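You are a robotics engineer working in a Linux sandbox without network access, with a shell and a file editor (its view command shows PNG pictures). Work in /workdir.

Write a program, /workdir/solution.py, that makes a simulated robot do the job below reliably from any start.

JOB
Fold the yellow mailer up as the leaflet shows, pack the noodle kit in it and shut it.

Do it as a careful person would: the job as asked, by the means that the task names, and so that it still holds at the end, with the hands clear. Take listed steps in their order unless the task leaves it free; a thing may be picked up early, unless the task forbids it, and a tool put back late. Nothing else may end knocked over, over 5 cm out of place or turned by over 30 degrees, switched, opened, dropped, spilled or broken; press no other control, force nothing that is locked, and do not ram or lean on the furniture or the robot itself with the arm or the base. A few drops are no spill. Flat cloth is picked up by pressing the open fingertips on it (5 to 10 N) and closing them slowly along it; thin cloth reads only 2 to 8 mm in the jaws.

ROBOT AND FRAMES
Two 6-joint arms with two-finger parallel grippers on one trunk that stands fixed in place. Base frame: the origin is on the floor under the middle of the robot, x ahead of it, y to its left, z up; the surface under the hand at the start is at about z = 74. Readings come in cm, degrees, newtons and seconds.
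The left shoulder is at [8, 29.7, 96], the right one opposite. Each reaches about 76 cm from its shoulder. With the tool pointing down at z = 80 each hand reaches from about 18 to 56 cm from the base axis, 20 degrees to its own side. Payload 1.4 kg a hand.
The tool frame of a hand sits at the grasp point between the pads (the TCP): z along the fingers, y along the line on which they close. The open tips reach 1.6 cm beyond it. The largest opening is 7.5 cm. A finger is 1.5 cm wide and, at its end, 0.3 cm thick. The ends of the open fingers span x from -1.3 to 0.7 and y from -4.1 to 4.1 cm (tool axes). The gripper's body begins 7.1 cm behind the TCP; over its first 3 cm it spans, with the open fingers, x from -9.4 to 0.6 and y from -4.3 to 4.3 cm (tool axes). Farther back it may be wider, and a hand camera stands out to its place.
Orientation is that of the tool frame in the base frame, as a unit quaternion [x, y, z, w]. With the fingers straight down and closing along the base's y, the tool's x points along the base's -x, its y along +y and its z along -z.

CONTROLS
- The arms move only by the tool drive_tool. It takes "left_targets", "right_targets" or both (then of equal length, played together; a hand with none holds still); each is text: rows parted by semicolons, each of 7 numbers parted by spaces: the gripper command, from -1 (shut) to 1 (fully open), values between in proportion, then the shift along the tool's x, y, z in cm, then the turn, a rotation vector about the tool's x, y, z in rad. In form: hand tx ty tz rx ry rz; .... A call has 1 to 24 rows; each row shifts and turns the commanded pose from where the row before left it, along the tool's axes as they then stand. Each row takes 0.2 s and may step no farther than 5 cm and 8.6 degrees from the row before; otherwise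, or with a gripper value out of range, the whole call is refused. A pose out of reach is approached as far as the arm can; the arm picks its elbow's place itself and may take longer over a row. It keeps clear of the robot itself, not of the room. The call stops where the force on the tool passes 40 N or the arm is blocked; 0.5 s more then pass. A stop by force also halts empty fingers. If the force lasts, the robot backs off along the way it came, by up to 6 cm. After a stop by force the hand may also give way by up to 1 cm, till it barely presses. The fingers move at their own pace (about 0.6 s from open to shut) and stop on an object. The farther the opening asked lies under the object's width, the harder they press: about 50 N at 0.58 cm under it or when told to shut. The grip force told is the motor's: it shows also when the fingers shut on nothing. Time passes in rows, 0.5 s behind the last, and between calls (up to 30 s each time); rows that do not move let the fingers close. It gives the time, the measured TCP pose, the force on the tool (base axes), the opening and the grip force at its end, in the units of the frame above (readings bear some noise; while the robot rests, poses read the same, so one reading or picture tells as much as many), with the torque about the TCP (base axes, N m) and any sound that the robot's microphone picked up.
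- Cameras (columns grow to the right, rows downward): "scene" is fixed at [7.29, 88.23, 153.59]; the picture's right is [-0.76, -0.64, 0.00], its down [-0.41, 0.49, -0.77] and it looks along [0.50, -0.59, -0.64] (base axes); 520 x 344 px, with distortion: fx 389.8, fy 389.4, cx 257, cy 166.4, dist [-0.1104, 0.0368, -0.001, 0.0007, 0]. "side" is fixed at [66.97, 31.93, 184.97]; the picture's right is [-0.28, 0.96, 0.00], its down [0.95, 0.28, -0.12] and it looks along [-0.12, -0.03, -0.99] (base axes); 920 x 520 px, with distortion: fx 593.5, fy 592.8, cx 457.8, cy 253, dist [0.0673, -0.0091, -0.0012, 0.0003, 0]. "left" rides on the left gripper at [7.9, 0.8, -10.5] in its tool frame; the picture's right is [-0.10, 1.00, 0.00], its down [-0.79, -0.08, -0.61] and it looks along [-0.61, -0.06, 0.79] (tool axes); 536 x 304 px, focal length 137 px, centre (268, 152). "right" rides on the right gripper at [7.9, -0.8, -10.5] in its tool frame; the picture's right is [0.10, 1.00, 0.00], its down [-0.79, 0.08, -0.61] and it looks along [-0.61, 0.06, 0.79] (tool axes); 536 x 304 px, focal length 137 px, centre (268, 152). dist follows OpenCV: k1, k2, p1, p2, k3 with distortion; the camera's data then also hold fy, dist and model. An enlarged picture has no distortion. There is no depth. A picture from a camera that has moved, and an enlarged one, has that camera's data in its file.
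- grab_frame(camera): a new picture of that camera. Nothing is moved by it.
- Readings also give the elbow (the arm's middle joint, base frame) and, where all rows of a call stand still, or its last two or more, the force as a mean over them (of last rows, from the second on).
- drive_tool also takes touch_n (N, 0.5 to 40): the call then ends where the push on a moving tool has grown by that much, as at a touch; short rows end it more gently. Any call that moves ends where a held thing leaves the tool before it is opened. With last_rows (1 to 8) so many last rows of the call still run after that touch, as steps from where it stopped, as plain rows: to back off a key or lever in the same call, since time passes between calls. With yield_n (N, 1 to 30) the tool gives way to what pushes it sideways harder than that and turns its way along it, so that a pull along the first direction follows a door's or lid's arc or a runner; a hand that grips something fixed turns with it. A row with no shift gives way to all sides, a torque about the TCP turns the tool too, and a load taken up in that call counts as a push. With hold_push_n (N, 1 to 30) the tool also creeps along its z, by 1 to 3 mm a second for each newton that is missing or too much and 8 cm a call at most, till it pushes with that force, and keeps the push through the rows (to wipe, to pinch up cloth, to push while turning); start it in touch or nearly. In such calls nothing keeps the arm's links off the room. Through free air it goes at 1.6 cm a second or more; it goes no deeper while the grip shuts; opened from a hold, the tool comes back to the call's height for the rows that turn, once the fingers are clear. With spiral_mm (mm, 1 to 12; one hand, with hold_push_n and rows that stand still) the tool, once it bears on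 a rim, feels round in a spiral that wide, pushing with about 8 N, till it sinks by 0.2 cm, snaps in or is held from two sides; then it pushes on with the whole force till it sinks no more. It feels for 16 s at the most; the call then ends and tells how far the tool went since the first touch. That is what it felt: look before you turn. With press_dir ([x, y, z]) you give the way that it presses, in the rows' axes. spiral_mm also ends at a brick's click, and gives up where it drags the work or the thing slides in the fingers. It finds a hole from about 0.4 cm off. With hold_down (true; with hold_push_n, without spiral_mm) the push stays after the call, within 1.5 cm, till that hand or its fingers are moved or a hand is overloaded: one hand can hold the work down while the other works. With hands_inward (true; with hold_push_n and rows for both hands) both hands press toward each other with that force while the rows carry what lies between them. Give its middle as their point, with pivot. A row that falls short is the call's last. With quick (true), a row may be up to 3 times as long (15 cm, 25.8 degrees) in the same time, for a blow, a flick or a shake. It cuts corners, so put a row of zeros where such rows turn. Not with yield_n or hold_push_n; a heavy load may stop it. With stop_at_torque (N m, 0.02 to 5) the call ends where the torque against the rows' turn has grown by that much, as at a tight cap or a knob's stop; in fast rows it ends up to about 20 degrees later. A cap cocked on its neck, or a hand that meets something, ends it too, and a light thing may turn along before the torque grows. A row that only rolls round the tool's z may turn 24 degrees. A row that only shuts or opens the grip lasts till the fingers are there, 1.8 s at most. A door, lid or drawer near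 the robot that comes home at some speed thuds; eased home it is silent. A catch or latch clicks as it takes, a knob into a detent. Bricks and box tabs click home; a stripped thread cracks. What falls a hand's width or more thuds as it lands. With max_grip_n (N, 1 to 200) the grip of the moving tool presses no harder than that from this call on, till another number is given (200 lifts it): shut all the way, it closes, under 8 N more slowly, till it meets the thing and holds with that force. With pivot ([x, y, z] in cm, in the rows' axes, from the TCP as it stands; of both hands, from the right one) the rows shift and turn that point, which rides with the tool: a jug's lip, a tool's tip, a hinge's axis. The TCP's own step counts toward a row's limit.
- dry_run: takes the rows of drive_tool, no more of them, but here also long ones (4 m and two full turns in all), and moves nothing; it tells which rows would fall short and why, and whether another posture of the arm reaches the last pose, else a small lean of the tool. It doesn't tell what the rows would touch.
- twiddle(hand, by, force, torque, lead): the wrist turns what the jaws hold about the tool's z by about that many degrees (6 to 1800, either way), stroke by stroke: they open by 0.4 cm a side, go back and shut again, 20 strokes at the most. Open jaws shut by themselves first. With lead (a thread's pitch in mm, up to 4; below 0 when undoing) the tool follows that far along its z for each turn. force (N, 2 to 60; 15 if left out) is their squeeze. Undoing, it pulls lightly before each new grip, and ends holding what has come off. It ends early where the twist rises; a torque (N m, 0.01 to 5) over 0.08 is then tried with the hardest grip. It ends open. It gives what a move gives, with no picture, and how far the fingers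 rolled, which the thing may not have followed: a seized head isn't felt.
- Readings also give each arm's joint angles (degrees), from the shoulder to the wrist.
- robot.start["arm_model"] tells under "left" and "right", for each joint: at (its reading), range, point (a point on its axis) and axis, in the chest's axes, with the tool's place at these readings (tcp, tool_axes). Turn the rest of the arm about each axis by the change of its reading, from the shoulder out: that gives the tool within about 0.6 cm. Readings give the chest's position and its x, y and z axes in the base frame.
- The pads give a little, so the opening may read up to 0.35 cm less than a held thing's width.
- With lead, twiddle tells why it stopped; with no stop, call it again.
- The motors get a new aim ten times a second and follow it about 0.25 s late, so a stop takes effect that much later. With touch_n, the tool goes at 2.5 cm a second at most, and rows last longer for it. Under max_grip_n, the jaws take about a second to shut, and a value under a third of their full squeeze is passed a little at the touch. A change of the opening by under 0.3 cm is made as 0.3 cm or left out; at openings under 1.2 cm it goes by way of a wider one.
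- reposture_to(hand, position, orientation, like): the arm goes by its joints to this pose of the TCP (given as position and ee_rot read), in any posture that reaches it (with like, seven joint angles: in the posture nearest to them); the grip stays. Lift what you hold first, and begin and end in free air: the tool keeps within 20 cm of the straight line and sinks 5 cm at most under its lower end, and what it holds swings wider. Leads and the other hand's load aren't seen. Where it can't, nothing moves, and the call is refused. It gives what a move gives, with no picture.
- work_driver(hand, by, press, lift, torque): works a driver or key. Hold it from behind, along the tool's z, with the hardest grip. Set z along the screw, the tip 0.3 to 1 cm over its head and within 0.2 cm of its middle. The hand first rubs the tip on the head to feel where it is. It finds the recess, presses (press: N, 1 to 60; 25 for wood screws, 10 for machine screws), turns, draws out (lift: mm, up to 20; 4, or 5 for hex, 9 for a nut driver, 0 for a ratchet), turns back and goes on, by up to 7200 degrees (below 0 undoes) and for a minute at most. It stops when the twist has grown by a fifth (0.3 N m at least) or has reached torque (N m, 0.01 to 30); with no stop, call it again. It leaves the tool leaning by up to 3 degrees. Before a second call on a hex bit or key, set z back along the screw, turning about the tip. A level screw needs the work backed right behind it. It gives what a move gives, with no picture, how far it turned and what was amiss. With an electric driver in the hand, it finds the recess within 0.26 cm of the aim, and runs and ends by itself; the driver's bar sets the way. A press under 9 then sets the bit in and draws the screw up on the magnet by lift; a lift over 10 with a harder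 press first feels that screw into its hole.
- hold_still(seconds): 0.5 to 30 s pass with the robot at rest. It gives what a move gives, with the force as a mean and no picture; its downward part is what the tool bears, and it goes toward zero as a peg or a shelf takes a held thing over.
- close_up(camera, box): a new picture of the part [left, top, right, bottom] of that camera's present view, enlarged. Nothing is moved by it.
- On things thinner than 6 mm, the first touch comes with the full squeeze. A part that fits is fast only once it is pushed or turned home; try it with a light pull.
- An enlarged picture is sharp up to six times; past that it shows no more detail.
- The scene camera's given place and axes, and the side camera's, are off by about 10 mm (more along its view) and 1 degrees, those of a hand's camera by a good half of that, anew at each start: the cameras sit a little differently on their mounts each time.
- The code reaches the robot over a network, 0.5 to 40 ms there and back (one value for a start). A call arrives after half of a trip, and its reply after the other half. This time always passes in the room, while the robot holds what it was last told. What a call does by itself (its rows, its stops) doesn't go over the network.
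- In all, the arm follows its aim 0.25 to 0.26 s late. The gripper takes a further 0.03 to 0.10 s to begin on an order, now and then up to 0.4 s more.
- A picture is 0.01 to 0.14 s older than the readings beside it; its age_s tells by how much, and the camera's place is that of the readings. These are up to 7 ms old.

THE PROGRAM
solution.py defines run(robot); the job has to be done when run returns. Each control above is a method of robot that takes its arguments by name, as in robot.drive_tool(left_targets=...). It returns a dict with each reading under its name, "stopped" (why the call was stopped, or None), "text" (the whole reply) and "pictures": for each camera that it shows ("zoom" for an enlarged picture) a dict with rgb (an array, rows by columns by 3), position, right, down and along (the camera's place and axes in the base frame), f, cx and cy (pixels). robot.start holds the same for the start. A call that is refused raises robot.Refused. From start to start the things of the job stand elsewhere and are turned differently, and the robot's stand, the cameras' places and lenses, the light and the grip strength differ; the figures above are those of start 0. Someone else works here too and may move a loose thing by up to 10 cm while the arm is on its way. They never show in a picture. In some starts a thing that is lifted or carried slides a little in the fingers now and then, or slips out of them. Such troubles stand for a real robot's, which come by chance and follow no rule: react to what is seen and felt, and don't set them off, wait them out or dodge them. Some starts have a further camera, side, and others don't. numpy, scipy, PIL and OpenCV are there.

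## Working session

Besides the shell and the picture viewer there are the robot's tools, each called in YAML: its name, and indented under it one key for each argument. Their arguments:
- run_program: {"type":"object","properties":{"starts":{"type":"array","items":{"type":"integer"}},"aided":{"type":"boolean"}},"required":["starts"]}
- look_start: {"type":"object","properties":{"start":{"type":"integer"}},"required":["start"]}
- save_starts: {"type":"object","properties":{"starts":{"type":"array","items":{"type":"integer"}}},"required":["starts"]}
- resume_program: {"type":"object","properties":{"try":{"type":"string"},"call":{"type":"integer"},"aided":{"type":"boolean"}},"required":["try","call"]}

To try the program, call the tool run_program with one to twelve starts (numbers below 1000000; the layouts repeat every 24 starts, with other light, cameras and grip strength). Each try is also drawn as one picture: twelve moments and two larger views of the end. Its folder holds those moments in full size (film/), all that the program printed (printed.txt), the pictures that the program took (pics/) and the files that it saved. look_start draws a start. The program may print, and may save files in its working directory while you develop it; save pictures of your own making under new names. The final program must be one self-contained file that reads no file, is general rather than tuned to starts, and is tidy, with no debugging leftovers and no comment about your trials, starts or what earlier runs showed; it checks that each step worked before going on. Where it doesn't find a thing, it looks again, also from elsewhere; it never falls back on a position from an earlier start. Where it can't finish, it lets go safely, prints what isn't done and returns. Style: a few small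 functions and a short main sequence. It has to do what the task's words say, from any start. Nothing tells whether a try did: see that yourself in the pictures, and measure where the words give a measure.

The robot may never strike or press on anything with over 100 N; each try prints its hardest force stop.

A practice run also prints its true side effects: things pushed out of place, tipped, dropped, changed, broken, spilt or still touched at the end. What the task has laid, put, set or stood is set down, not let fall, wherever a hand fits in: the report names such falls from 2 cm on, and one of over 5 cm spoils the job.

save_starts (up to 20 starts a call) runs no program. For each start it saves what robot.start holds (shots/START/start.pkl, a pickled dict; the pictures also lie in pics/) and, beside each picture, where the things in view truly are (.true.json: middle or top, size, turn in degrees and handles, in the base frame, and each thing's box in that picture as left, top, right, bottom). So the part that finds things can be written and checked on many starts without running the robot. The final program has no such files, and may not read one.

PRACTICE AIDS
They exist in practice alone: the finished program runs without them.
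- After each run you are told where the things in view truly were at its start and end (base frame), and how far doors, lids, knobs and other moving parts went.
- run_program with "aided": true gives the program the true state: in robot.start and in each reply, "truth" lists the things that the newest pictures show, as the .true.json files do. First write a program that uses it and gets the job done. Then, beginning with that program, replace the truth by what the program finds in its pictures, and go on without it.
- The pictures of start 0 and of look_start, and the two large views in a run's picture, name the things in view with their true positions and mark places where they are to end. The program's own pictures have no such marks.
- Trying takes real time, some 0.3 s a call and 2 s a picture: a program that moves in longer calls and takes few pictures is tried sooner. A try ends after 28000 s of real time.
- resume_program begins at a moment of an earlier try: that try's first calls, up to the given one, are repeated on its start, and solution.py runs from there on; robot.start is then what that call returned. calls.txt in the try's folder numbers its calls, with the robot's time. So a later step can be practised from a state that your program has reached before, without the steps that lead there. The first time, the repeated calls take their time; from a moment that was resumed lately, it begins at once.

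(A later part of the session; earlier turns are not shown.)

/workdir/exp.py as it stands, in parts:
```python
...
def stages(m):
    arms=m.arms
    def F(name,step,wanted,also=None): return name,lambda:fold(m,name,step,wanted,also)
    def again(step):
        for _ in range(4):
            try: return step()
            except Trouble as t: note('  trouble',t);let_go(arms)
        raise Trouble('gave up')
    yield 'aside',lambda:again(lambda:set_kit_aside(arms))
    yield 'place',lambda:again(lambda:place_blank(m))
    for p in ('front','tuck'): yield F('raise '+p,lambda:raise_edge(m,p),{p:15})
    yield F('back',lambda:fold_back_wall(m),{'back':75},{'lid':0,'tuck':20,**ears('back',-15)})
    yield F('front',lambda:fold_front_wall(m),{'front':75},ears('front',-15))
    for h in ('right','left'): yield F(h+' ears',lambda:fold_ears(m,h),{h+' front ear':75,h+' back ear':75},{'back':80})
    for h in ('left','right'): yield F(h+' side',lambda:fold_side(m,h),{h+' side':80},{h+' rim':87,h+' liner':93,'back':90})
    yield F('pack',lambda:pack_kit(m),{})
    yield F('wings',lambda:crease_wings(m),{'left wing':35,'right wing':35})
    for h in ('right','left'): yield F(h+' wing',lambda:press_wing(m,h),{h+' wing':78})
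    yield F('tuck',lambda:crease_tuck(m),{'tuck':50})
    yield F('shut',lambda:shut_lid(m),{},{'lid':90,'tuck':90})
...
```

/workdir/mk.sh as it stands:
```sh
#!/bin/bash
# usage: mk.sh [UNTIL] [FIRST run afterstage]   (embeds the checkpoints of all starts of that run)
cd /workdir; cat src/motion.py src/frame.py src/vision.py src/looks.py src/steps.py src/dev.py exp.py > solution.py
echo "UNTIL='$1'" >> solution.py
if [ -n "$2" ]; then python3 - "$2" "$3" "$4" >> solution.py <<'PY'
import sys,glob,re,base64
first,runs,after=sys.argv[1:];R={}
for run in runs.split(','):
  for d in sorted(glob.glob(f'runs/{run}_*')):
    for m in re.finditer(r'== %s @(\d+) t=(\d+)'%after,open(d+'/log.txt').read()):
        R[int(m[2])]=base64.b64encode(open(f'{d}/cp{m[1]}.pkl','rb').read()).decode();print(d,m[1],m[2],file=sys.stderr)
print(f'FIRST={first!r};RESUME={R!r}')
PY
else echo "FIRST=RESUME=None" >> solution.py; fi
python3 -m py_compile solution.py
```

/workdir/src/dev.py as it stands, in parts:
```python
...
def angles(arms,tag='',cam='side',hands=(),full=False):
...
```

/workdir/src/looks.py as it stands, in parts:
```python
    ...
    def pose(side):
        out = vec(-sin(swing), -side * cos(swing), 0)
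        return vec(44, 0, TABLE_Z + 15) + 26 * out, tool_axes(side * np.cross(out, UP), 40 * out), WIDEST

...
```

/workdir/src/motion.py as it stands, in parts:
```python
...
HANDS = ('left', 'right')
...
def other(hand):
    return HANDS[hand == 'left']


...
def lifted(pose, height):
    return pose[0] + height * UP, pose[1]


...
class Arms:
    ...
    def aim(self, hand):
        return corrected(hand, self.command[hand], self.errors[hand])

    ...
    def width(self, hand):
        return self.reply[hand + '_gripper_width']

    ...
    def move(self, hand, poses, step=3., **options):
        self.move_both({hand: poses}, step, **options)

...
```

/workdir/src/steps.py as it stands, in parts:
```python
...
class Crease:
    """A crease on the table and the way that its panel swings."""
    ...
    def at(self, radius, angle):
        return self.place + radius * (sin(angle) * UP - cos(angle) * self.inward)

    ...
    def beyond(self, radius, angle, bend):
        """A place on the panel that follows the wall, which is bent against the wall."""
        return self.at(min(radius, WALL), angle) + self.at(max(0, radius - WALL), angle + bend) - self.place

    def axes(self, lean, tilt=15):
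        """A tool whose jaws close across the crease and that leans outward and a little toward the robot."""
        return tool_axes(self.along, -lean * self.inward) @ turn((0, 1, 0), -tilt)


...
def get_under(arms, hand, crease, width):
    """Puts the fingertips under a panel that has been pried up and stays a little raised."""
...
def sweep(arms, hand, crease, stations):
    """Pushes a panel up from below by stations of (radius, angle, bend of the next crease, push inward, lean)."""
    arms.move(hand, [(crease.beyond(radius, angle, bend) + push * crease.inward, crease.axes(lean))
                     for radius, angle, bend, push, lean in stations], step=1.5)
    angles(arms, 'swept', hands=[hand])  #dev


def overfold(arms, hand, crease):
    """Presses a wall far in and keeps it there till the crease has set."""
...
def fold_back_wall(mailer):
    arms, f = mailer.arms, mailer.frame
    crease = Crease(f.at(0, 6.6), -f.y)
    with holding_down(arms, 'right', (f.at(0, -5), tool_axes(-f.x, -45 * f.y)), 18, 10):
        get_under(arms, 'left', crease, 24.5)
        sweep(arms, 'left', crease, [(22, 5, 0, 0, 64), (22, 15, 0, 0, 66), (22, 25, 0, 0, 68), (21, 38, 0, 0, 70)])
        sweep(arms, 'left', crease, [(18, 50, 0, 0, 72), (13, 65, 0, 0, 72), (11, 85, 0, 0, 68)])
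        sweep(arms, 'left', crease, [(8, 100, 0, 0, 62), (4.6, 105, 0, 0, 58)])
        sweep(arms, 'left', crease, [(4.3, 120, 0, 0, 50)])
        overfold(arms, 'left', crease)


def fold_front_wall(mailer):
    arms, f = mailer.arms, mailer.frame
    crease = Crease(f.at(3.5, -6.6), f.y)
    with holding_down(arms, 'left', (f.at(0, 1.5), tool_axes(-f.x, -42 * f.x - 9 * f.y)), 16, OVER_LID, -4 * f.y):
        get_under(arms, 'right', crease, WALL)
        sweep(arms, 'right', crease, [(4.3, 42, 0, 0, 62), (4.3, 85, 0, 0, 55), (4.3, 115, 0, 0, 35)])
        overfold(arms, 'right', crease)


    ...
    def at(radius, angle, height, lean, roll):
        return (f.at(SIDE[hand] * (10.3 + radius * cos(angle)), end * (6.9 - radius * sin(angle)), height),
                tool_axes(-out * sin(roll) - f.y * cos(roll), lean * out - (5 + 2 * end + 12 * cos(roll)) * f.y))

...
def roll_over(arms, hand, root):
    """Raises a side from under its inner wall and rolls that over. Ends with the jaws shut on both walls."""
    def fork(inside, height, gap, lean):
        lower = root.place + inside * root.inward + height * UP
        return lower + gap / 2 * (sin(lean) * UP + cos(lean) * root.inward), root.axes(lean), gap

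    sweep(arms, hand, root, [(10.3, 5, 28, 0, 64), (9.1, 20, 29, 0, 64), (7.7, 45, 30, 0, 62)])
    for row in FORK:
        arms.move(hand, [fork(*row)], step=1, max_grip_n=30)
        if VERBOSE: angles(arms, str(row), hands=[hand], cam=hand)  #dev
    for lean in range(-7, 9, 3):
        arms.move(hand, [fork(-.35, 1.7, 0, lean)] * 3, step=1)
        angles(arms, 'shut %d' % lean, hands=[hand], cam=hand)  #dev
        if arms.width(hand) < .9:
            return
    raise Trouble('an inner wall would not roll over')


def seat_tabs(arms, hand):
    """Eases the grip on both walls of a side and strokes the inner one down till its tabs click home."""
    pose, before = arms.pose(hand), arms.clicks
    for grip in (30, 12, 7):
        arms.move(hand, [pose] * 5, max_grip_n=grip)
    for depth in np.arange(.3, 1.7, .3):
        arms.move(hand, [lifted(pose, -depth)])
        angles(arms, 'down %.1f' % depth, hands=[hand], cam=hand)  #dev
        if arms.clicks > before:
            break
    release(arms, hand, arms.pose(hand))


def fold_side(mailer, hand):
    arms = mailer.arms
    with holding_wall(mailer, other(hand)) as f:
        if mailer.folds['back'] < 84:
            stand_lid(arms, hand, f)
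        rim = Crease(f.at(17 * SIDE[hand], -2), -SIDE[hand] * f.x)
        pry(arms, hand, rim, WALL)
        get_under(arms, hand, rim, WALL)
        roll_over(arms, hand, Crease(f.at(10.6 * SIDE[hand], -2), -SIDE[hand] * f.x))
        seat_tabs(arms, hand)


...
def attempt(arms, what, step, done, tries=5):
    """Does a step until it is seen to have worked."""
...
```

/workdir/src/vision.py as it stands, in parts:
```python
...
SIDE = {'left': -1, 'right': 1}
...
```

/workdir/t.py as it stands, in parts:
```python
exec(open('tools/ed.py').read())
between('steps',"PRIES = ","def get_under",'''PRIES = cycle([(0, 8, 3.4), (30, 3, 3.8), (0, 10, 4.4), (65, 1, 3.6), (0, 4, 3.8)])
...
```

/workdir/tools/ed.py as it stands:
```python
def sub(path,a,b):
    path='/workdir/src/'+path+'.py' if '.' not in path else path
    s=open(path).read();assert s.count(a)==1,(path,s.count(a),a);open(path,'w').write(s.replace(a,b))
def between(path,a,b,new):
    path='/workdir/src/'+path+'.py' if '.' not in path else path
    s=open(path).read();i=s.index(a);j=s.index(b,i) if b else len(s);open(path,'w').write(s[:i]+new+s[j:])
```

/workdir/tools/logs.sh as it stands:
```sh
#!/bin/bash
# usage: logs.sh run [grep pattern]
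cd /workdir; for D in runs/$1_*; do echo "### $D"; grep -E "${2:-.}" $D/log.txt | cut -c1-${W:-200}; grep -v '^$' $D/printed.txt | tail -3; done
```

resume_program:
  try: "114_start4"
  call: 523
  aided: true

```text
start 4: the program ran to its end; ended at 1330 s after 349 calls; force stops 1, the hardest at 42 N; side effects: none; picture: runs/115_start4/film.png
truly, at the start (base frame, cm): yellow mailer middle [47.4, 7.8, 74.1], turned 137.0 degrees; noodle kit middle [34.3, -27.0, 75.9], turned 46.0 degrees; yellow mailer inside top [47.1, 7.5, 74.2], turned 137.0 degrees; yellow mailer right outer wall middle [37.3, 17.0, 74.1], turned to 0.0 degrees (shut 90.0, open 0.0); yellow mailer right wall top middle [34.9, 19.3, 74.1], turned to 0.0 degrees (shut 90.0, open 0.0); yellow mailer right inner wall middle [32.4, 21.5, 74.1], turned to 0.0 degrees (shut 90.0, open 0.0); yellow mailer right back ear middle [31.1, 9.7, 74.1], turned to 0.0 degrees (shut 90.0, open 0.0); yellow mailer right front ear middle [44.1, 23.8, 74.1], turned to -0.0 degrees (shut 90.0, open 0.0); yellow mailer tuck flap middle [28.1, -13.3, 74.1], turned to -0.0 degrees (shut 90.0, open 0.0); yellow mailer back wall middle [40.8, 0.6, 74.1], turned to -0.0 degrees (shut 90.0, open 0.0); yellow mailer lid middle [34.4, -6.4, 74.1], turned to 0.0 degrees (shut 90.0, open 0.0); yellow mailer front wall middle [53.9, 14.9, 74.1], turned to 0.0 degrees (shut 90.0, open 0.0); yellow mailer right lid wing middle [25.3, 1.6, 74.1], turned to 0.0 degrees (shut 90.0, open 0.0); yellow mailer left lid wing middle [43.1, -14.8, 74.1], turned to 0.0 degrees (shut 90.0, open 0.0); yellow mailer left back ear middle [50.7, -8.3, 74.1], turned to 0.0 degrees (shut 90.0, open 0.0); yellow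 mailer left outer wall middle [57.5, -1.5, 74.1], turned to 0.0 degrees (shut 90.0, open 0.0)
truly, at the end (base frame, cm): yellow mailer middle [41.6, 0.2, 74.1], turned -89.0 degrees; noodle kit middle [62.0, -24.2, 75.9], turned 2.0 degrees; yellow mailer inside top [42.0, 0.2, 74.2], turned -89.0 degrees; yellow mailer left lid wing middle [47.7, 12.4, 87.0], turned to 8.5 degrees (shut 90.0, open 0.0); yellow mailer left inner wall middle [41.2, 17.9, 77.1], turned to 80.9 degrees (shut 90.0, open 0.0); yellow mailer right lid wing middle [48.4, -11.8, 87.0], turned to 0.2 degrees (shut 90.0, open 0.0); yellow mailer right inner wall middle [41.9, -20.1, 74.2], turned to -0.1 degrees (shut 90.0, open 0.0); yellow mailer left wall top middle [41.3, 17.2, 74.1], turned to 1.0 degrees (shut 90.0, open 0.0); yellow mailer right wall top middle [41.9, -16.9, 74.2], turned to -0.1 degrees (shut 90.0, open 0.0); yellow mailer left outer wall middle [41.3, 13.9, 74.1], turned to 0.1 degrees (shut 90.0, open 0.0); yellow mailer left back ear middle [45.1, 10.6, 77.1], turned to 88.8 degrees (shut 90.0, open 0.0); yellow mailer right outer wall middle [41.8, -13.5, 74.1], turned to 0.5 degrees (shut 90.0, open 0.0); yellow mailer left front ear middle [37.6, 10.5, 77.2], turned to 88.8 degrees (shut 90.0, open 0.0); yellow mailer right back ear middle [45.4, -10.1, 77.1], turned to 89.3 degrees (shut 90.0, open 0.0); yellow mailer right front ear middle [38.0, -10.3, 77.2], turned to 88.4 degrees (shut 90.0, open 0.0); yellow mailer lid middle [48.2, 0.3, 86.8], turned to 1.5 degrees (shut 90.0, open 0.0)
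truly, parts that move: yellow mailer right outer wall turns from 90 (shut) to 0 (open) degrees: 0 at the start, 0 to 1 on the way, 0.5 at the end; yellow mailer right wall top turns from 90 (shut) to 0 (open) degrees: 0 at the start, -0.1 to 0 on the way, -0.1 at the end; yellow mailer right inner wall turns from 90 (shut) to 0 (open) degrees: 0 at the start, -0.1 to 0 on the way, -0.1 at the end; yellow mailer right back ear turns from 90 (shut) to 0 (open) degrees: 0 at the start, -23 to 151.3 on the way, 89.3 at the end; yellow mailer right front ear turns from 90 (shut) to 0 (open) degrees: -0 at the start, -14 to 151.5 on the way, 88.4 at the end; yellow mailer tuck flap turns from 90 (shut) to 0 (open) degrees: -0 at the start, -0 to 34.8 on the way, 17.8 at the end; yellow mailer back wall turns from 90 (shut) to 0 (open) degrees: -0 at the start, -0 to 147.5 on the way, 89 at the end; yellow mailer lid turns from 90 (shut) to 0 (open) degrees: 0 at the start, -6.3 to 13.6 on the way, 1.5 at the end
```

```bash
cd /workdir && W=190 tools/logs.sh 115 | head -70
```

```text
### runs/115_start4
#7 LOOK 1.16 (41.4 0.3 -90) err(-0.2 0.2 -1.0) ba=75/78 fr=114/90 LBea=95/89? LFea=85/89 RBea=98/90 RFea=85/89 tu=23/24?
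#10 stood: M(41.5 0.1 -89 0) LBea=89 LFea=89 Lwi=8 RBea=90 RFea=89 ba=89 fr=90  | l(-20.0 6.2 11.8) lag(-0.0 0.1 0.2) F(-0 0 -1) w7.46
#20 pried 65 1 3.6 table -0.14: M(41.5 -0.5 -89 0) Lli=71 Lri=12  | l(-18.9 -1.8 5.2) lag(0.7 -0.0 0.0) F(-1 1 2)
#24 under: Lli=33 Lri=1  | l(-22.4 -1.8 1.1) lag(-0.1 0.2 0.1) F(-0 0 -0)
#26 swept: Lli=86 Lri=12 Lsi=11  | l(-16.1 -1.9 5.7) lag(-0.1 0.1 0.1) F(-2 1 -1)
#28 (-2.5, 4.75, 2.4, 60): Lli=120 Lri=10 Lsi=9  | l(-13.3 -2.0 5.7) lag(0.0 0.1 0.1) F(-2 1 -1) w2.44
#30 (-0.5, 5.05, 2.4, 60): Lli=114 Lri=6 Lsi=-0  | l(-11.2 -2.0 6.1) lag(-0.1 0.1 -0.0) F(-1 1 -0) w2.43
#32 (0.3, 4.85, 2.4, 60): Lli=109  | l(-10.4 -1.9 6.1) lag(-0.1 0.0 -0.3) F(-1 1 1) w2.43
#34 (0.5, 3.55, 2.6, 56): LFea=99 Lli=120 Lri=4  | l(-9.6 -1.9 5.5) lag(-0.5 -0.0 -0.9) F(2 -1 4) w2.69
#36 (0.5, 2.35, 2.9, 50): LFea=107 Lli=128  | l(-9.0 -1.9 4.7) lag(-1.0 -0.0 -1.3) F(4 -1 5) w2.93
#38 (0.3, 1.55, 3.4, 39): Lli=133  | l(-8.5 -1.8 3.8) lag(-1.2 -0.1 -1.2) F(5 0 4) w3.36
#40 (-0.2, 1.3, 3.4, 20): LFea=92 Lli=131  | l(-9.1 -1.8 2.3) lag(-0.9 -0.1 -0.5) F(1 -1 2) w3.39
#42 (-0.5, 1.1, 3, 5): LFea=89 Lli=73 Lri=1 ba=87  | l(-10.3 -1.9 1.3) lag(-0.1 0.0 -0.0) F(-0 -1 1) w3.09
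#44 (-0.8, 1.15, 2.8, -7):  | l(-10.6 -1.9 1.1) lag(-0.2 0.0 -0.1) F(-1 -2 0) w2.79
#46 (-0.8, 1.55, 2.8, -7):  | l(-10.7 -2.0 1.3) lag(-0.1 0.1 0.1) F(0 0 -0) w2.79
#48 shut -7: M(41.6 -0.4 -90 0) LFea=90  | l(-10.4 -2.3 1.6) lag(-1.2 0.1 0.1) F(-3 -1 -0) w0.21
#53 down 0.3:  | l(-10.3 -2.3 1.4) lag(-0.1 0.0 -0.1) F(-2 1 4) w0.28
#55 down 0.6:  | l(-10.3 -2.3 1.3) lag(-0.1 0.0 -0.3) F(-2 -1 9) w0.29
#57 down 0.9:  | l(-10.4 -2.2 1.1) lag(-0.1 -0.0 -0.4) F(-2 -1 10) w0.29
#59 down 1.2:  | l(-10.4 -2.3 0.8) lag(-0.1 -0.0 -0.5) F(-2 0 11) w0.30
#61 down 1.5:  | l(-10.3 -2.2 0.5) lag(-0.1 -0.0 -0.5) F(-3 -1 10) w0.31
#68 LOOK 1.11 (41.6 -0.3 -89) err(-0.0 0.1 0.6) ba=87/85? Lli=90/73 Lri=-15/1 Lwi=0/8 tu=19/19
#75 LOOK 1.20 (41.8 0.1 -89) err(0.1 0.2 -0.3) Lwi=0/8
#85 pried 50 2 4.0 table -0.10: M(41.7 -0.1 -89 0) LFea=89 Lli=89 Lri=3 Lsi=6 ba=84  | l(-17.5 -1.9 5.1) lag(-0.0 0.1 0.2) F(-0 -1 -1)
#96 pried 65 3 4.2 table -0.12:  | l(-17.4 -1.9 4.9) lag(-0.0 0.1 0.3) F(0 0 -1)
#106 pried 30 3 3.8 table -0.03: M(41.8 0.0 -90 0)  | l(-17.4 -2.3 5.1) lag(-0.1 0.1 0.3) F(-2 2 -1)
#110 under: Lli=73 Lsi=1  | l(-21.5 -2.4 0.9) lag(-0.2 0.1 0.3) F(-0 1 -0)
#112 swept: Lli=107 Lsi=4  | l(-15.2 -2.3 5.6) lag(-0.2 0.1 0.2) F(-1 1 -1)
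#114 (-2.5, 4.75, 2.4, 60): Lli=130 Lri=7  | l(-12.4 -2.3 5.6) lag(-0.2 0.2 0.1) F(-1 0 -0) w2.44
#116 (-0.5, 5.05, 2.4, 60): Lli=117 Lri=4 Lsi=-0  | l(-10.3 -2.3 5.9) lag(-0.2 0.2 0.2) F(0 -1 1) w2.43
#118 (0.3, 4.85, 2.4, 60): LFea=98 Lli=113  | l(-9.5 -2.3 5.9) lag(-0.2 0.1 -0.0) F(-1 -0 2) w2.44
#120 (0.5, 3.55, 2.6, 56): LFea=111 Lli=123  | l(-8.7 -2.2 5.3) lag(-0.7 0.1 -0.6) F(1 1 4) w2.67
#122 (0.5, 2.35, 2.9, 50): LFea=118 Lli=132 Lri=2  | l(-8.2 -2.1 4.4) lag(-1.0 0.0 -1.0) F(4 0 4) w2.93
#124 (0.3, 1.55, 3.4, 39): Lli=135  | l(-7.8 -2.1 3.3) lag(-1.2 -0.0 -0.7) F(3 -1 3) w3.44
#126 (-0.2, 1.3, 3.4, 20): LFea=92 Lli=82  | l(-8.8 -2.1 1.9) lag(-0.4 -0.0 -0.1) F(-1 -2 1) w3.49
#128 (-0.5, 1.1, 3, 5): LFea=89 Lli=77  | l(-9.4 -2.1 1.1) lag(-0.3 -0.1 0.1) F(-1 -1 2) w2.89
#130 (-0.8, 1.15, 2.8, -7):  | l(-9.8 -2.1 0.9) lag(-0.3 -0.0 0.1) F(-1 -1 0) w2.89
#132 (-0.8, 1.55, 2.8, -7):  | l(-9.9 -2.2 1.0) lag(-0.2 0.1 0.4) F(0 0 -0) w2.89
#134 shut -7: M(41.8 0.0 -90 1)  | l(-10.4 -2.3 1.6) lag(-0.6 0.2 0.1) F(-7 1 2) w0.30
#139 down 0.3: M(41.8 -0.1 -90 0) LFea=91  | l(-10.4 -2.3 1.3) lag(-0.0 0.0 -0.0) F(-3 -0 2) w0.43
#141 down 0.6:  | l(-10.5 -2.4 1.2) lag(-0.0 0.1 -0.3) F(-4 -1 10) w0.44
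#143 down 0.9:  | l(-10.5 -2.4 1.1) lag(-0.0 0.1 -0.4) F(-3 -0 12) w0.45
#145 down 1.2:  | l(-10.5 -2.4 0.7) lag(0.0 0.0 -0.3) F(-3 -1 9) w0.49
#147 down 1.5:  | l(-10.5 -2.3 0.5) lag(0.0 0.0 -0.4) F(-3 -1 9) w0.51
#154 LOOK 1.06 (41.8 0.0 -89) err(-0.0 0.1 0.7) Lli=89/77 Lri=-11/1 Lwi=0/8
#161 LOOK 1.18 (41.7 0.2 -89) err(-0.0 0.1 -0.2) Lwi=0/8
#164 stood: M(41.5 0.2 -88 0) LFea=89 ba=89  | l(-19.6 6.6 11.6) lag(-0.3 0.0 0.4) F(-1 -0 -1) w7.47
#173 pried 65 1 3.6 table -0.05: M(41.5 0.2 -89 0) Lli=93 Lsi=5  | l(-17.3 -1.8 5.0) lag(-0.1 0.1 0.3) F(-0 -0 -1)
#183 pried 50 2 4.0 table -0.06:  | l(-17.2 -1.9 5.0) lag(-0.2 0.1 0.3) F(-1 -0 -1)
#193 pried 65 3 4.2 table -0.07:  | l(-17.3 -2.0 4.9) lag(-0.1 0.1 0.4) F(-1 0 -1)
#197 under: Lli=77 Lsi=1  | l(-21.4 -2.0 1.0) lag(-0.3 0.1 0.2) F(-1 -0 -1)
#199 swept: Lli=109 Lsi=4  | l(-15.1 -1.9 5.5) lag(-0.3 0.1 0.3) F(-1 -0 -1)
#201 (-2.5, 4.75, 2.4, 60): Lli=131 Lri=7  | l(-12.3 -1.9 5.5) lag(-0.2 0.1 0.3) F(-1 1 0) w2.41
#203 (-0.5, 5.05, 2.4, 60): Lli=119 Lri=4 Lsi=0  | l(-10.2 -2.0 5.8) lag(-0.3 0.1 0.3) F(-1 -0 1) w2.41
#205 (0.3, 4.85, 2.4, 60): LFea=99 Lli=116  | l(-9.4 -1.9 5.8) lag(-0.3 0.1 0.1) F(-1 0 2) w2.40
#207 (0.5, 3.55, 2.6, 56): LFea=109 Lli=126  | l(-8.8 -1.9 5.1) lag(-0.6 -0.0 -0.4) F(2 0 3) w2.66
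#209 (0.5, 2.35, 2.9, 50): LFea=116 Lli=135  | l(-8.1 -1.8 4.2) lag(-1.0 -0.0 -0.7) F(2 -1 4) w2.92
#211 (0.3, 1.55, 3.4, 39): Lli=138  | l(-7.8 -1.8 3.2) lag(-1.2 -0.1 -0.6) F(3 -1 3) w3.44
#213 (-0.2, 1.3, 3.4, 20): LFea=97 Lli=134  | l(-8.6 -1.8 1.8) lag(-0.6 -0.1 0.1) F(-0 -1 2) w3.47
#215 (-0.5, 1.1, 3, 5): LFea=89 Lli=80 Lri=1 ba=86  | l(-9.3 -1.9 1.0) lag(-0.3 -0.0 0.2) F(-1 0 1) w3.17
#217 (-0.8, 1.15, 2.8, -7):  | l(-9.7 -1.9 0.8) lag(-0.3 0.1 0.2) F(-0 -1 1) w2.87
#219 (-0.8, 1.55, 2.8, -7):  | l(-9.7 -1.9 0.9) lag(-0.3 0.0 0.4) F(-1 -0 -0) w2.87
#221 shut -7: M(41.6 0.1 -89 1) LFea=92  | l(-10.4 -2.0 1.5) lag(-0.7 0.2 0.2) F(-7 1 4) w0.30
#226 down 0.3: M(41.6 0.1 -89 0)  | l(-10.3 -2.0 1.1) lag(-0.1 0.0 0.1) F(-4 -2 1) w0.50
#228 down 0.6:  | l(-10.3 -2.1 1.1) lag(-0.0 0.0 -0.2) F(-4 -0 9) w0.50
#230 down 0.9:  | l(-10.4 -2.1 0.9) lag(-0.0 0.0 -0.3) F(-2 -0 12) w0.50
#232 down 1.2:  | l(-10.4 -2.0 0.6) lag(0.0 0.0 -0.2) F(-2 -0 8) w0.57
#234 down 1.5:  | l(-10.4 -2.0 0.3) lag(0.0 0.0 -0.3) F(-2 -0 12) w0.58
#241 LOOK 1.07 (41.6 0.2 -89) err(0.0 0.1 0.2) Lli=90/80 Lri=-10/1 Lwi=0/8
```

```bash
cd /workdir && ls src/old; grep -n "def \|^[A-Z_]* =" src/old/steps*.py | head -80; grep -l "click" runs/*/log.txt | tr '\n' ' '
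```

```text
dev.py
frame.py
motion.py
steps.py
steps_089.py
vision.py
src/old/steps.py:3:def hold(arms, hand, tip, axes, force=16., height=10.):
src/old/steps.py:12:def let_up(arms, hand, touch, height=10.):
src/old/steps.py:19:    def __init__(self, place, inward):
src/old/steps.py:24:    def at(self, radius, angle):
src/old/steps.py:27:    def angle(self, point):
src/old/steps.py:30:    def beyond(self, radius, angle, bend):
src/old/steps.py:34:    def axes(self, lean, tilt=15):
src/old/steps.py:39:WALL = 6.2
src/old/steps.py:42:PRIES = [(0, 3, -3, 3.2), (0, 8, 0, 3.6), (0, -3, -7, 3.2), (15, 10, -2, 3.6), (0, 3, 2, 4.2)]
src/old/steps.py:45:def pry(arms, hand, crease, width, back=0):
src/old/steps.py:65:def raise_panel(arms, hand, crease, width, back=0):
src/old/steps.py:78:def get_under(arms, hand, crease, width):
src/old/steps.py:86:def sweep(arms, hand, crease, stations):
src/old/steps.py:92:def overfold(arms, hand, crease, lean):
src/old/steps.py:102:def fold_back_wall(arms, f):
src/old/steps.py:116:def fold_front_wall(arms, f, held):
src/old/steps.py:134:def slide_by_wall(arms, f, goal):
src/old/steps.py:144:def hold_base(arms, hand, f):
src/old/steps.py:149:EAR_SWEEP = {-1: [(11, -22, 4.5, 44, 76), (7.5, -35, 3.3, 44, 76), (5, -42, 3.3, 44, 76), (4.2, -20, 3.3, 44, 76), (4.2, 10, 3.3, 44, 76),
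src/old/steps.py:153:EAR_OVERFOLD = [(4.2, 100, 3.3, 44, 74), (4.2, 120, 3.2, 40, 74), (4.2, 150, 2.8, 36, 74)]
src/old/steps.py:154:EAR_RETREAT = [(4.2, 120, 3, 40, 74), (4.5, 100, 3.3, 44, 74), (5, 70, 3.3, 44, 74), (7, 40, 3.3, 44, 74), (11, 30, 5, 44, 74)]
src/old/steps.py:157:def fold_ear(arms, hand, f, end):
src/old/steps.py:169:def stand_lid(arms, hand, f):
src/old/steps.py:179:def raise_side(arms, hand, f):
src/old/steps.py:187:FORK = [(-2.5, 5.8, 2.4, 62), (-.5, 6.1, 2.4, 62), (.3, 5.9, 2.4, 62), (.6, 4.6, 2.6, 58), (.7, 3.4, 2.9, 52), (.7, 2.6, 3.4, 41),
src/old/steps.py:191:def roll_over(arms, hand, f):
src/old/steps.py:211:def wall_grip(hand, f, lean):
src/old/steps.py:217:def pinch(arms, hand, pose, depth=6., height=10., gap=4.5):
src/old/steps.py:225:def brace(arms, hand, pose, force=12.):
src/old/steps.py:229:def release(arms, hand, pose):
src/old/steps.py:234:def swung(pose, point, axis, degrees):
src/old/steps.py:239:def with_lid(f, pose, lid, sink=0.):
src/old/steps.py:244:def with_wing(hand, f, pose, wing):
src/old/steps.py:248:def backed(pose, depth):
src/old/steps.py:252:def lifted(pose, height):
src/old/steps.py:256:def crease_wings(arms, f):
src/old/steps.py:258:    def grip(hand, wing):
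src/old/steps.py:272:def crease_tuck(arms, f):
src/old/steps.py:273:    def grip(tuck, lid, sink=0.):
src/old/steps.py:284:def enter_wings(arms, f):
src/old/steps.py:286:    def push(hand, radius, wing, lid, sink):
src/old/steps.py:302:SHUTTING = [(8.5, 23, 0, 6), (7.8, 20.5, 0, 5.5), (6, 18.2, 0, 5.1), (4, 16.5, 0, 4.1), (3.3, 14.8, 0, 3.5), (1.4, 13.8, 12, 3.5), (-.3, 12.2, 26, 3.5),
src/old/steps.py:306:def shut_lid(arms, f):
src/old/steps.py:307:    def fork(y, z, lean, gap):
src/old/steps.py:319:def kit_grip(kit, tilt):
src/old/steps.py:324:def plan_kit_grip(kit):
src/old/steps.py:333:def draw_kit(arms, kit, goal):
src/old/steps.py:348:def pack_kit(arms, kit, f):
src/old/steps.py:370:def press_wing(arms, hand, f):
src/old/steps.py:384:HOME = Frame(40, 0, -90)
src/old/steps.py:387:def take_hold(arms, hand, f, lean=0):
src/old/steps_089.py:3:def hold(arms, hand, tip, axes, force=16., height=10.):
src/old/steps_089.py:12:def let_up(arms, hand, touch, height=10.):
src/old/steps_089.py:19:    def __init__(self, place, inward):
src/old/steps_089.py:24:    def at(self, radius, angle):
src/old/steps_089.py:27:    def angle(self, point):
src/old/steps_089.py:30:    def beyond(self, radius, angle, bend):
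src/old/steps_089.py:34:    def axes(self, lean, tilt=15):
src/old/steps_089.py:39:WALL = 6.2
src/old/steps_089.py:42:PRIES = [(0, 3, -3, 3.2), (0, 8, 0, 3.6), (0, -3, -7, 3.2), (15, 10, -2, 3.6), (0, 3, 2, 4.2)]
src/old/steps_089.py:45:def pry(arms, hand, crease, width, back=0):
src/old/steps_089.py:65:def raise_panel(arms, hand, crease, width, back=0):
src/old/steps_089.py:78:def get_under(arms, hand, crease, width):
src/old/steps_089.py:86:def sweep(arms, hand, crease, stations):
src/old/steps_089.py:92:def overfold(arms, hand, crease, lean):
src/old/steps_089.py:102:def fold_back_wall(arms, f):
src/old/steps_089.py:116:def fold_front_wall(arms, f, held):
src/old/steps_089.py:134:def slide_by_wall(arms, f, goal):
src/old/steps_089.py:142:SIDE = {'left': -1, 'right': 1}
src/old/steps_089.py:145:def hold_base(arms, hand, f):
src/old/steps_089.py:150:EAR_SWEEP = {-1: [(11, -22, 4.5, 44, 76), (7.5, -35, 3.3, 44, 76), (5, -42, 3.3, 44, 76), (4.2, -20, 3.3, 44, 76), (4.2, 10, 3.3, 44, 76),
src/old/steps_089.py:154:EAR_OVERFOLD = [(4.2, 100, 3.3, 44, 74), (4.2, 120, 3.2, 40, 74), (4.2, 150, 2.8, 36, 74)]
src/old/steps_089.py:155:EAR_RETREAT = [(4.2, 120, 3, 40, 74), (4.5, 100, 3.3, 44, 74), (5, 70, 3.3, 44, 74), (7, 40, 3.3, 44, 74), (11, 30, 5, 44, 74)]
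src/old/steps_089.py:158:def fold_ear(arms, hand, f, end):
src/old/steps_089.py:170:def stand_lid(arms, hand, f):
src/old/steps_089.py:180:def raise_side(arms, hand, f):
src/old/steps_089.py:188:FORK = [(-2.5, 5.8, 2.4, 62), (-.5, 6.1, 2.4, 62), (.3, 5.9, 2.4, 62), (.6, 4.6, 2.6, 58), (.7, 3.4, 2.9, 52), (.7, 2.6, 3.4, 41),
src/old/steps_089.py:192:def roll_over(arms, hand, f):
src/old/steps_089.py:212:def wall_grip(hand, f, lean):
src/old/steps_089.py:218:def pinch(arms, hand, pose, depth=6., height=10., gap=4.5):
runs/075_start10/log.txt 
```

```bash
cd /workdir && sed -n '42,92p;178,210p' src/old/steps.py; grep -l "click" runs/*/printed.txt | tr '\n' ' '; cut -c1-170 runs/075_start10/log.txt | head -60;  W=170 tools/logs.sh 101 | head -50
```

```text
PRIES = [(0, 3, -3, 3.2), (0, 8, 0, 3.6), (0, -3, -7, 3.2), (15, 10, -2, 3.6), (0, 3, 2, 4.2)]


def pry(arms, hand, crease, width, back=0):
    """Raises a flat panel by 2 cm: the fingertips push against its edge and carry it up."""
    along, inward = crease.along, crease.inward
    for twist, tilt, lean, push in PRIES:
        axes = tool_axes(along * cos(twist) + inward * sin(twist), (tilt + back) * along - lean * inward)
        outside = crease.at(width + 1.8, 0)
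        arms.gap[hand] = 0
        arms.travel({hand: (outside + 2 * UP, axes)}, 4)
        crease.place[2] = outside[2] = arms.feel_down({hand: (outside + UP, axes)})[hand][0][2]
        arc = lambda heights: [(crease.at(width, np.degrees(np.arcsin(h / width))) + push * inward, axes) for h in heights]
        arms.move({hand: [(outside - .6 * UP, axes)] + arc([-.6])}, step=.7)
        arms.move({hand: arc(np.r_[np.arange(-.4, 1.1, .18), 1.4, 2])})
        angles(arms, 'pried', hands=[hand])  #dev
        tip = arms.pose(hand)[0]
        if (arms.aim[hand][0] - tip) @ inward > 1:
            crease.place += ((tip - crease.at(np.sqrt(width ** 2 - 4), 0)) @ inward - .6) * inward
            return axes
    raise Trouble('a flat panel would not come up')


def raise_panel(arms, hand, crease, width, back=0):
    """Takes a flat panel up to about 60 degrees by its edge. Gives the tool's orientation."""
    for _ in range(3):
        flat = pry(arms, hand, crease, width, back)
        axes = turn(np.cross(crease.inward, UP), 10) @ flat
        arms.move({hand: [(crease.at(width, 21) + 3 * crease.inward, axes)]
                   + [(crease.at(width, a) + 2.7 * crease.inward, axes) for a in range(26, 59, 8)]}, step=.5)
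        angles(arms, 'raised', hands=[hand])  #dev
        if (arms.aim[hand][0] - arms.pose(hand)[0]) @ crease.inward > .7:
            return axes
    raise Trouble('a panel kept slipping off the fingertips')


def get_under(arms, hand, crease, width):
    """Lets a raised panel spring back and puts the fingertips under it."""
    axes = arms.aim[hand][1]
    arms.move({hand: [(crease.at(width, 58) - 1.5 * crease.inward, axes), (crease.at(width + 4, 35), axes),
                      (crease.at(width + 3, 9), crease.axes(63)), (crease.at(4.8, 18), crease.axes(63))]}, step=2)
    angles(arms, 'under', hands=[hand])  #dev


def sweep(arms, hand, crease, stations):
    for radius, angle, bend, push, lean in stations:
        arms.move({hand: [(crease.beyond(radius, angle, bend) + push * crease.inward, crease.axes(lean))]}, step=1.5)
        if VERBOSE: angles(arms, 'r%s a%s' % (radius, angle), hands=[hand])  #dev


def overfold(arms, hand, crease, lean):

def raise_side(arms, hand, f):
    top = Crease(f.at(17 * SIDE[hand], -2), -SIDE[hand] * f.x)
    raise_panel(arms, hand, top, 6.2)
    get_under(arms, hand, top, 6.2)


# The jaws straddle a side by rows of (lower fingertip inside the outer crease, its height, opening, lean). The upper
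# fingertip slides outward along the inner wall as it goes, which bends the wall's top before the inner crease.
FORK = [(-2.5, 5.8, 2.4, 62), (-.5, 6.1, 2.4, 62), (.3, 5.9, 2.4, 62), (.6, 4.6, 2.6, 58), (.7, 3.4, 2.9, 52), (.7, 2.6, 3.4, 41),
        (.6, 2.1, 3.4, 22), (.5, 1.7, 3, 8), (.4, 1.6, 2.8, -4), (.4, 2, 2.8, -4)]


def roll_over(arms, hand, f):
    out = SIDE[hand] * f.x
    root = Crease(f.at(10.6 * SIDE[hand], -2), -out)
    sweep(arms, hand, root, [(10.3, 8, 28, 0, 64), (9.4, 25, 28, 0, 64), (8.4, 50, 28, 0, 64)])
    fork = lambda inside, z, gap, lean: (root.place - inside * out + z * UP + gap / 2 * (sin(lean) * UP - cos(lean) * out), root.axes(lean), gap)
    for row in FORK:
        arms.move({hand: [fork(*row)]}, step=1, max_grip_n=30)
        angles(arms, str(row), hands=[hand], cam=hand)  #dev
    for lean in range(-4, 12, 3):
        arms.move({hand: [fork(.8, 2.2, 0, lean)] * 3}, step=1)
        angles(arms, 'shut %d' % lean, hands=[hand], cam=hand)  #dev
        if arms.width(hand) < .9:
            break
    tip, axes = arms.pose(hand)
    arms.move({hand: [(tip, axes)] * 3}, max_grip_n=7)
    arms.move({hand: [(tip - 1.2 * UP, axes)]}, step=.3)
    angles(arms, 'seated', hands=[hand])  #dev
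    release(arms, hand, (arms.pose(hand)[0], axes))


#1 start: M(41.7, 0.1, 74.2, -96.0, 0) BW=88 FW=91 LIW=96 LLW=4 LOW=90 LWT=83 RBE=90 RFE=90 RIW=109 ROW=90 RWT=71  | l tip(-4.5 -7.2 3.0) aim(-4.5 -7.2 3.0) F(-0 1 17) w0
#3 wait: LBE=90 RIW=109 RWT=71  | r tip(9.4 -2.0 2.1) aim(10.2 -2.0 2.1) F(2 -2 -0) w0.65
#5 relax: M(41.8, 0.2, 74.3, -96.0, 1) RIW=109 RWT=72  | r tip(9.2 -2.1 2.3) aim(9.5 -2.1 2.1) F(6 -2 3) w0.67
#7 12N: RIW=109 RWT=72  | r tip(9.2 -2.1 2.3) aim(9.5 -2.1 2.1) F(5 -2 3) w0.67
#9 7N: RIW=109 RWT=72  | r tip(9.2 -2.1 2.3) aim(9.5 -2.1 2.1) F(5 -1 3) w0.67
#11 down 0.3: RIW=108 RWT=72  | r tip(9.2 -2.1 2.2) aim(9.5 -2.1 1.8) F(8 -5 7) w0.68
#13 down 0.6: M(41.8, 0.2, 74.2, -96.0, 0) RIW=107 RWT=73  | r tip(9.2 -2.1 2.0) aim(9.5 -2.1 1.5) F(8 -3 8) w0.72
#15 down 0.9: RIW=97 RWT=83  | r tip(9.4 -2.1 1.7) aim(9.6 -2.2 1.2) F(0 -0 10) w0.80
  !#16  heard: click, click
#17 down 1.2: RIW=93 RWT=87  | r tip(9.3 -2.1 1.5) aim(9.6 -2.2 0.9) F(1 -0 12) w0.82
#19 4N: RIW=93 RWT=87  | r tip(9.3 -2.1 1.3) aim(9.6 -2.2 0.9) F(1 -1 8) w0.82
#21 down: RIW=93 RWT=87  | r tip(9.4 -2.1 1.0) aim(9.6 -2.2 0.5) F(0 -1 8) w0.82
### runs/101_start5
touch right 0.31
#16 pried 0 5 table 0.10: M(41.2 1.2 -2 0) li=4 tu=5  | l(0.2 31.3 1.9) lag(-0.2 -3.4 0.2) F(0 11 -1)
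#18 swept: li=-0 tu=0  | l(0.1 26.2 3.2) lag(-0.0 -0.1 -0.0) F(-1 -1 1)
#20 swept:  | l(0.1 10.3 3.6) lag(-0.2 -0.1 -0.1) F(-1 1 0)
#22 swept:  | l(0.1 4.1 3.7) lag(-0.2 0.0 0.0) F(0 -0 -1)
#29 over 148 tip 146:  | l(-0.0 2.7 2.4) lag(-0.1 -0.0 -0.1) F(0 -1 0)
#36 LOOK 0.86 (41.0 1.2 358) err(-0.2 0.1 -0.3)
== back @36 t=335
touch left 0.69
#51 pried 0 8 table -0.08: fr=12  | r(2.9 -12.4 1.4) lag(0.3 3.1 0.5) F(1 -9 -1)
#53 raised: fr=54  | r(2.9 -10.0 5.1) lag(0.3 3.0 0.2) F(2 -8 7)
#55 under: fr=24  | r(3.2 -11.2 1.3) lag(-0.1 -0.0 -0.3) F(-0 1 1)
#57 swept: fr=115  | r(3.2 -5.1 3.7) lag(-0.1 0.4 0.2) F(0 -2 0)
#67 over 157 tip 149: LFea=-40 RFea=-40 fr=153  | r(3.2 -3.3 2.0) lag(-0.1 0.7 -0.3) F(0 -5 6)
#74 LOOK 0.83 (41.2 1.3 358) err(-0.2 0.1 -0.3) fr=85/91 LFea=0/-20 RFea=0/-20
== front @74 t=414
#81 LOOK 0.75 (41.7 -0.0 -89) err(-0.2 -0.1 0.0) fr=87/86 LFea=0/-20 RFea=0/-20
#86 ear: M(41.8 0.0 -90 0) LFea=-20 RFea=152 fr=87  | r(7.1 -4.5 2.0) lag(-0.3 -0.3 -0.1) F(3 1 0)
#92 ear: RFea=90  | r(6.5 5.0 2.2) lag(0.1 -0.2 -0.3) F(0 -0 0)
#99 LOOK 0.80 (41.7 0.2 -90) err(-0.1 0.2 -0.1) LFea=0/-20 RFea=90/90
== right ears @99 t=493
#105 LOOK 0.81 (42.0 -0.0 -91) err(0.1 0.1 0.3) LFea=0/-20
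#110 ear: M(41.9 -0.1 -91 0) LFea=150  | l(-6.9 -4.0 1.7) lag(0.2 -0.7 0.2) F(-3 1 0)
#116 ear: LFea=89  | l(-6.6 5.1 1.9) lag(-0.2 -0.3 -0.0) F(0 -0 0)
#123 LOOK 0.86 (41.9 -0.1 -91) err(0.0 -0.0 0.4) LFea=90/89
== left ears @123 t=568
#129 LOOK 0.89 (42.1 -0.1 -91) err(0.0 0.0 0.4)
#132 stood: fr=90  | l(-20.0 6.1 11.8) lag(-0.1 -0.2 0.2) F(1 2 -0)
#140 pried 12 3 table 0.08: Lli=7 Lri=6  | l(-23.2 -2.0 1.7) lag(3.3 -0.2 0.4) F(-10 1 2)
#142 raised: Lli=49  | l(-20.9 -2.0 5.1) lag(3.1 -0.2 0.2) F(-9 1 10)
#144 under: Lli=21 Lri=0  | l(-21.8 -2.0 0.7) lag(-0.1 -0.1 0.3) F(-1 1 -2)
#146 swept: Lli=26 Lri=4 Lsi=47  | l(-15.6 -1.9 5.7) lag(-0.0 -0.2 0.2) F(-1 -0 -0)
  !#153 stopped in row 3 (left hand): the force on the tool passed its limit at 40 N (the readings are from after the stop); the commanded pose is now the measured one
TROUBLE a hand met something: stopped in row 3 (left hand): the force on the tool passed its limit at 40 N (the readings are from after the stop); the commanded pose is n
```

```bash
cd /workdir && cat > /tmp/e.py <<'EOF'
exec(open('tools/ed.py').read())
sub('steps',"    sweep(arms, hand, root, [(10.3, 5, 28, 0, 64), (9.1, 20, 29, 0, 64), (7.7, 45, 30, 0, 62)])\n","")
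between('steps',"        rim = Crease(f.at(17 * SIDE","        seat_tabs(arms, hand)","""        root, bearing = Crease(f.at(10.6 * SIDE[hand], -2), -SIDE[hand] * f.x), arms.aim(other(hand))
        flat = sum(mailer.folds.get(f'{hand} {panel}', 0) for panel in ('side', 'rim', 'liner')) < 35
        arms.move(other(hand), [lifted(arms.pose(other(hand)), 4)], step=1.5)
        get_under(arms, hand, root, 12.6 if flat else 6.4)
        arms.move(other(hand), [bearing], step=1.5)
        angles(arms, 'set down', hands=HANDS)  #dev
        for station in [(11.3, 20, 66), (11, 40, 68), (9.5, 52, 68), (7.5, 58, 64)] if flat else [(5, 40, 63)]:
            sweep(arms, hand, root, [station])
        roll_over(arms, hand, root)
""")
between('steps','def sweep(','def overfold','''def sweep(arms, hand, crease, stations):
    """Pushes a panel up from below by stations of (radius, angle, lean)."""
    arms.move(hand, [(crease.at(radius, angle), crease.axes(lean)) for radius, angle, lean in stations], step=1.5)
    angles(arms, 'swept', hands=[hand])  #dev


''')
between('steps',"    def beyond(","    def axes(","")
between('steps',"        sweep(arms, 'left', crease, [(22, 5","        overfold(arms, 'left'","""        sweep(arms, 'left', crease, [(22, 5, 64), (22, 15, 66), (22, 25, 68), (21, 38, 70), (18, 50, 72), (13, 65, 72), (11, 85, 68),
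                                     (8, 100, 62), (4.6, 105, 58), (4.3, 120, 50)])
""")
sub('steps',"[(4.3, 42, 0, 0, 62), (4.3, 85, 0, 0, 55), (4.3, 115, 0, 0, 35)]","[(4.3, 42, 62), (4.3, 85, 55), (4.3, 115, 35)]")
sub('steps',"""        if arms.width(hand) < .9:
            return""","""        if .45 < arms.width(hand) < .9:
            return""")
sub('exp.py',"    arms=m.arms\n","    arms=m.arms\n    if ONCE: attempt.__defaults__=(1,)\n")
open('exp.py','a').write("ONCE=True\n")
EOF
python3 /tmp/e.py; ./mk.sh 'right side' 'left side' 114 'left ears'
```

```text
runs/114_start4 162 881
```

resume_program:
  try: "114_start4"
  call: 523
  aided: true

```text
start 4: the program ran to its end; ended at 951 s after 67 calls; force stops 0; side effects: none; picture: runs/116_start4/film.png
truly, at the start (base frame, cm): yellow mailer middle [47.4, 7.8, 74.1], turned 137.0 degrees; noodle kit middle [34.3, -27.0, 75.9], turned 46.0 degrees; yellow mailer inside top [47.1, 7.5, 74.2], turned 137.0 degrees; yellow mailer right outer wall middle [37.3, 17.0, 74.1], turned to 0.0 degrees (shut 90.0, open 0.0); yellow mailer right wall top middle [34.9, 19.3, 74.1], turned to 0.0 degrees (shut 90.0, open 0.0); yellow mailer right inner wall middle [32.4, 21.5, 74.1], turned to 0.0 degrees (shut 90.0, open 0.0); yellow mailer right back ear middle [31.1, 9.7, 74.1], turned to 0.0 degrees (shut 90.0, open 0.0); yellow mailer right front ear middle [44.1, 23.8, 74.1], turned to -0.0 degrees (shut 90.0, open 0.0); yellow mailer tuck flap middle [28.1, -13.3, 74.1], turned to -0.0 degrees (shut 90.0, open 0.0); yellow mailer back wall middle [40.8, 0.6, 74.1], turned to -0.0 degrees (shut 90.0, open 0.0); yellow mailer lid middle [34.4, -6.4, 74.1], turned to 0.0 degrees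 (shut 90.0, open 0.0); yellow mailer front wall middle [53.9, 14.9, 74.1], turned to 0.0 degrees (shut 90.0, open 0.0); yellow mailer right lid wing middle [25.3, 1.6, 74.1], turned to 0.0 degrees (shut 90.0, open 0.0); yellow mailer left lid wing middle [43.1, -14.8, 74.1], turned to 0.0 degrees (shut 90.0, open 0.0); yellow mailer left back ear middle [50.7, -8.3, 74.1], turned to 0.0 degrees (shut 90.0, open 0.0); yellow mailer left outer wall middle [57.5, -1.5, 74.1], turned to 0.0 degrees (shut 90.0, open 0.0)
truly, at the end (base frame, cm): yellow mailer middle [41.3, -0.8, 74.1], turned -90.0 degrees; noodle kit middle [62.0, -24.2, 75.9], turned 2.0 degrees; yellow mailer inside top [41.7, -0.8, 74.2], turned -90.0 degrees; yellow mailer right lid wing middle [49.3, -12.9, 87.0], turned to 0.3 degrees (shut 90.0, open 0.0); yellow mailer left lid wing middle [49.0, 11.3, 87.0], turned to 7.7 degrees (shut 90.0, open 0.0); yellow mailer left wall top middle [41.3, 13.7, 79.2], turned to 29.8 degrees (shut 90.0, open 0.0); yellow mailer right inner wall middle [41.3, -21.1, 74.1], turned to -0.0 degrees (shut 90.0, open 0.0); yellow mailer left inner wall middle [41.3, 10.9, 80.7], turned to 74.4 degrees (shut 90.0, open 0.0); yellow mailer right wall top middle [41.3, -17.8, 74.1], turned to -0.0 degrees (shut 90.0, open 0.0); yellow mailer right back ear middle [45.3, -11.2, 77.4], turned to 89.5 degrees (shut 90.0, open 0.0); yellow mailer left outer wall middle [41.3, 11.7, 76.5], turned to 51.4 degrees (shut 90.0, open 0.0); yellow mailer right outer wall middle [41.3, -14.5, 74.1], turned to 0.2 degrees (shut 90.0, open 0.0); yellow mailer right front ear middle [37.5, -11.2, 77.2], turned to 88.7 degrees (shut 90.0, open 0.0); yellow mailer left back ear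 middle [45.3, 9.6, 77.4], turned to 87.9 degrees (shut 90.0, open 0.0); yellow mailer left front ear middle [37.5, 9.6, 77.2], turned to 88.9 degrees (shut 90.0, open 0.0); yellow mailer lid middle [49.3, -0.8, 86.7], turned to 0.4 degrees (shut 90.0, open 0.0)
truly, parts that move: yellow mailer right outer wall turns from 90 (shut) to 0 (open) degrees: 0 at the start, 0 to 0.4 on the way, 0.2 at the end; yellow mailer right wall top turns from 90 (shut) to 0 (open) degrees: 0 at the start, 0 to 0 on the way, -0 at the end; yellow mailer right inner wall turns from 90 (shut) to 0 (open) degrees: 0 at the start, 0 to 0 on the way, -0 at the end; yellow mailer right back ear turns from 90 (shut) to 0 (open) degrees: 0 at the start, 0 to 89.7 on the way, 89.5 at the end; yellow mailer right front ear turns from 90 (shut) to 0 (open) degrees: -0 at the start, -0 to 88.8 on the way, 88.7 at the end; yellow mailer tuck flap turns from 90 (shut) to 0 (open) degrees: -0 at the start, -0 to 24.3 on the way, 20 at the end; yellow mailer back wall turns from 90 (shut) to 0 (open) degrees: -0 at the start, -0 to 89.2 on the way, 83.4 at the end; yellow mailer lid turns from 90 (shut) to 0 (open) degrees: 0 at the start, 0 to 0.9 on the way, 0.4 at the end
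```

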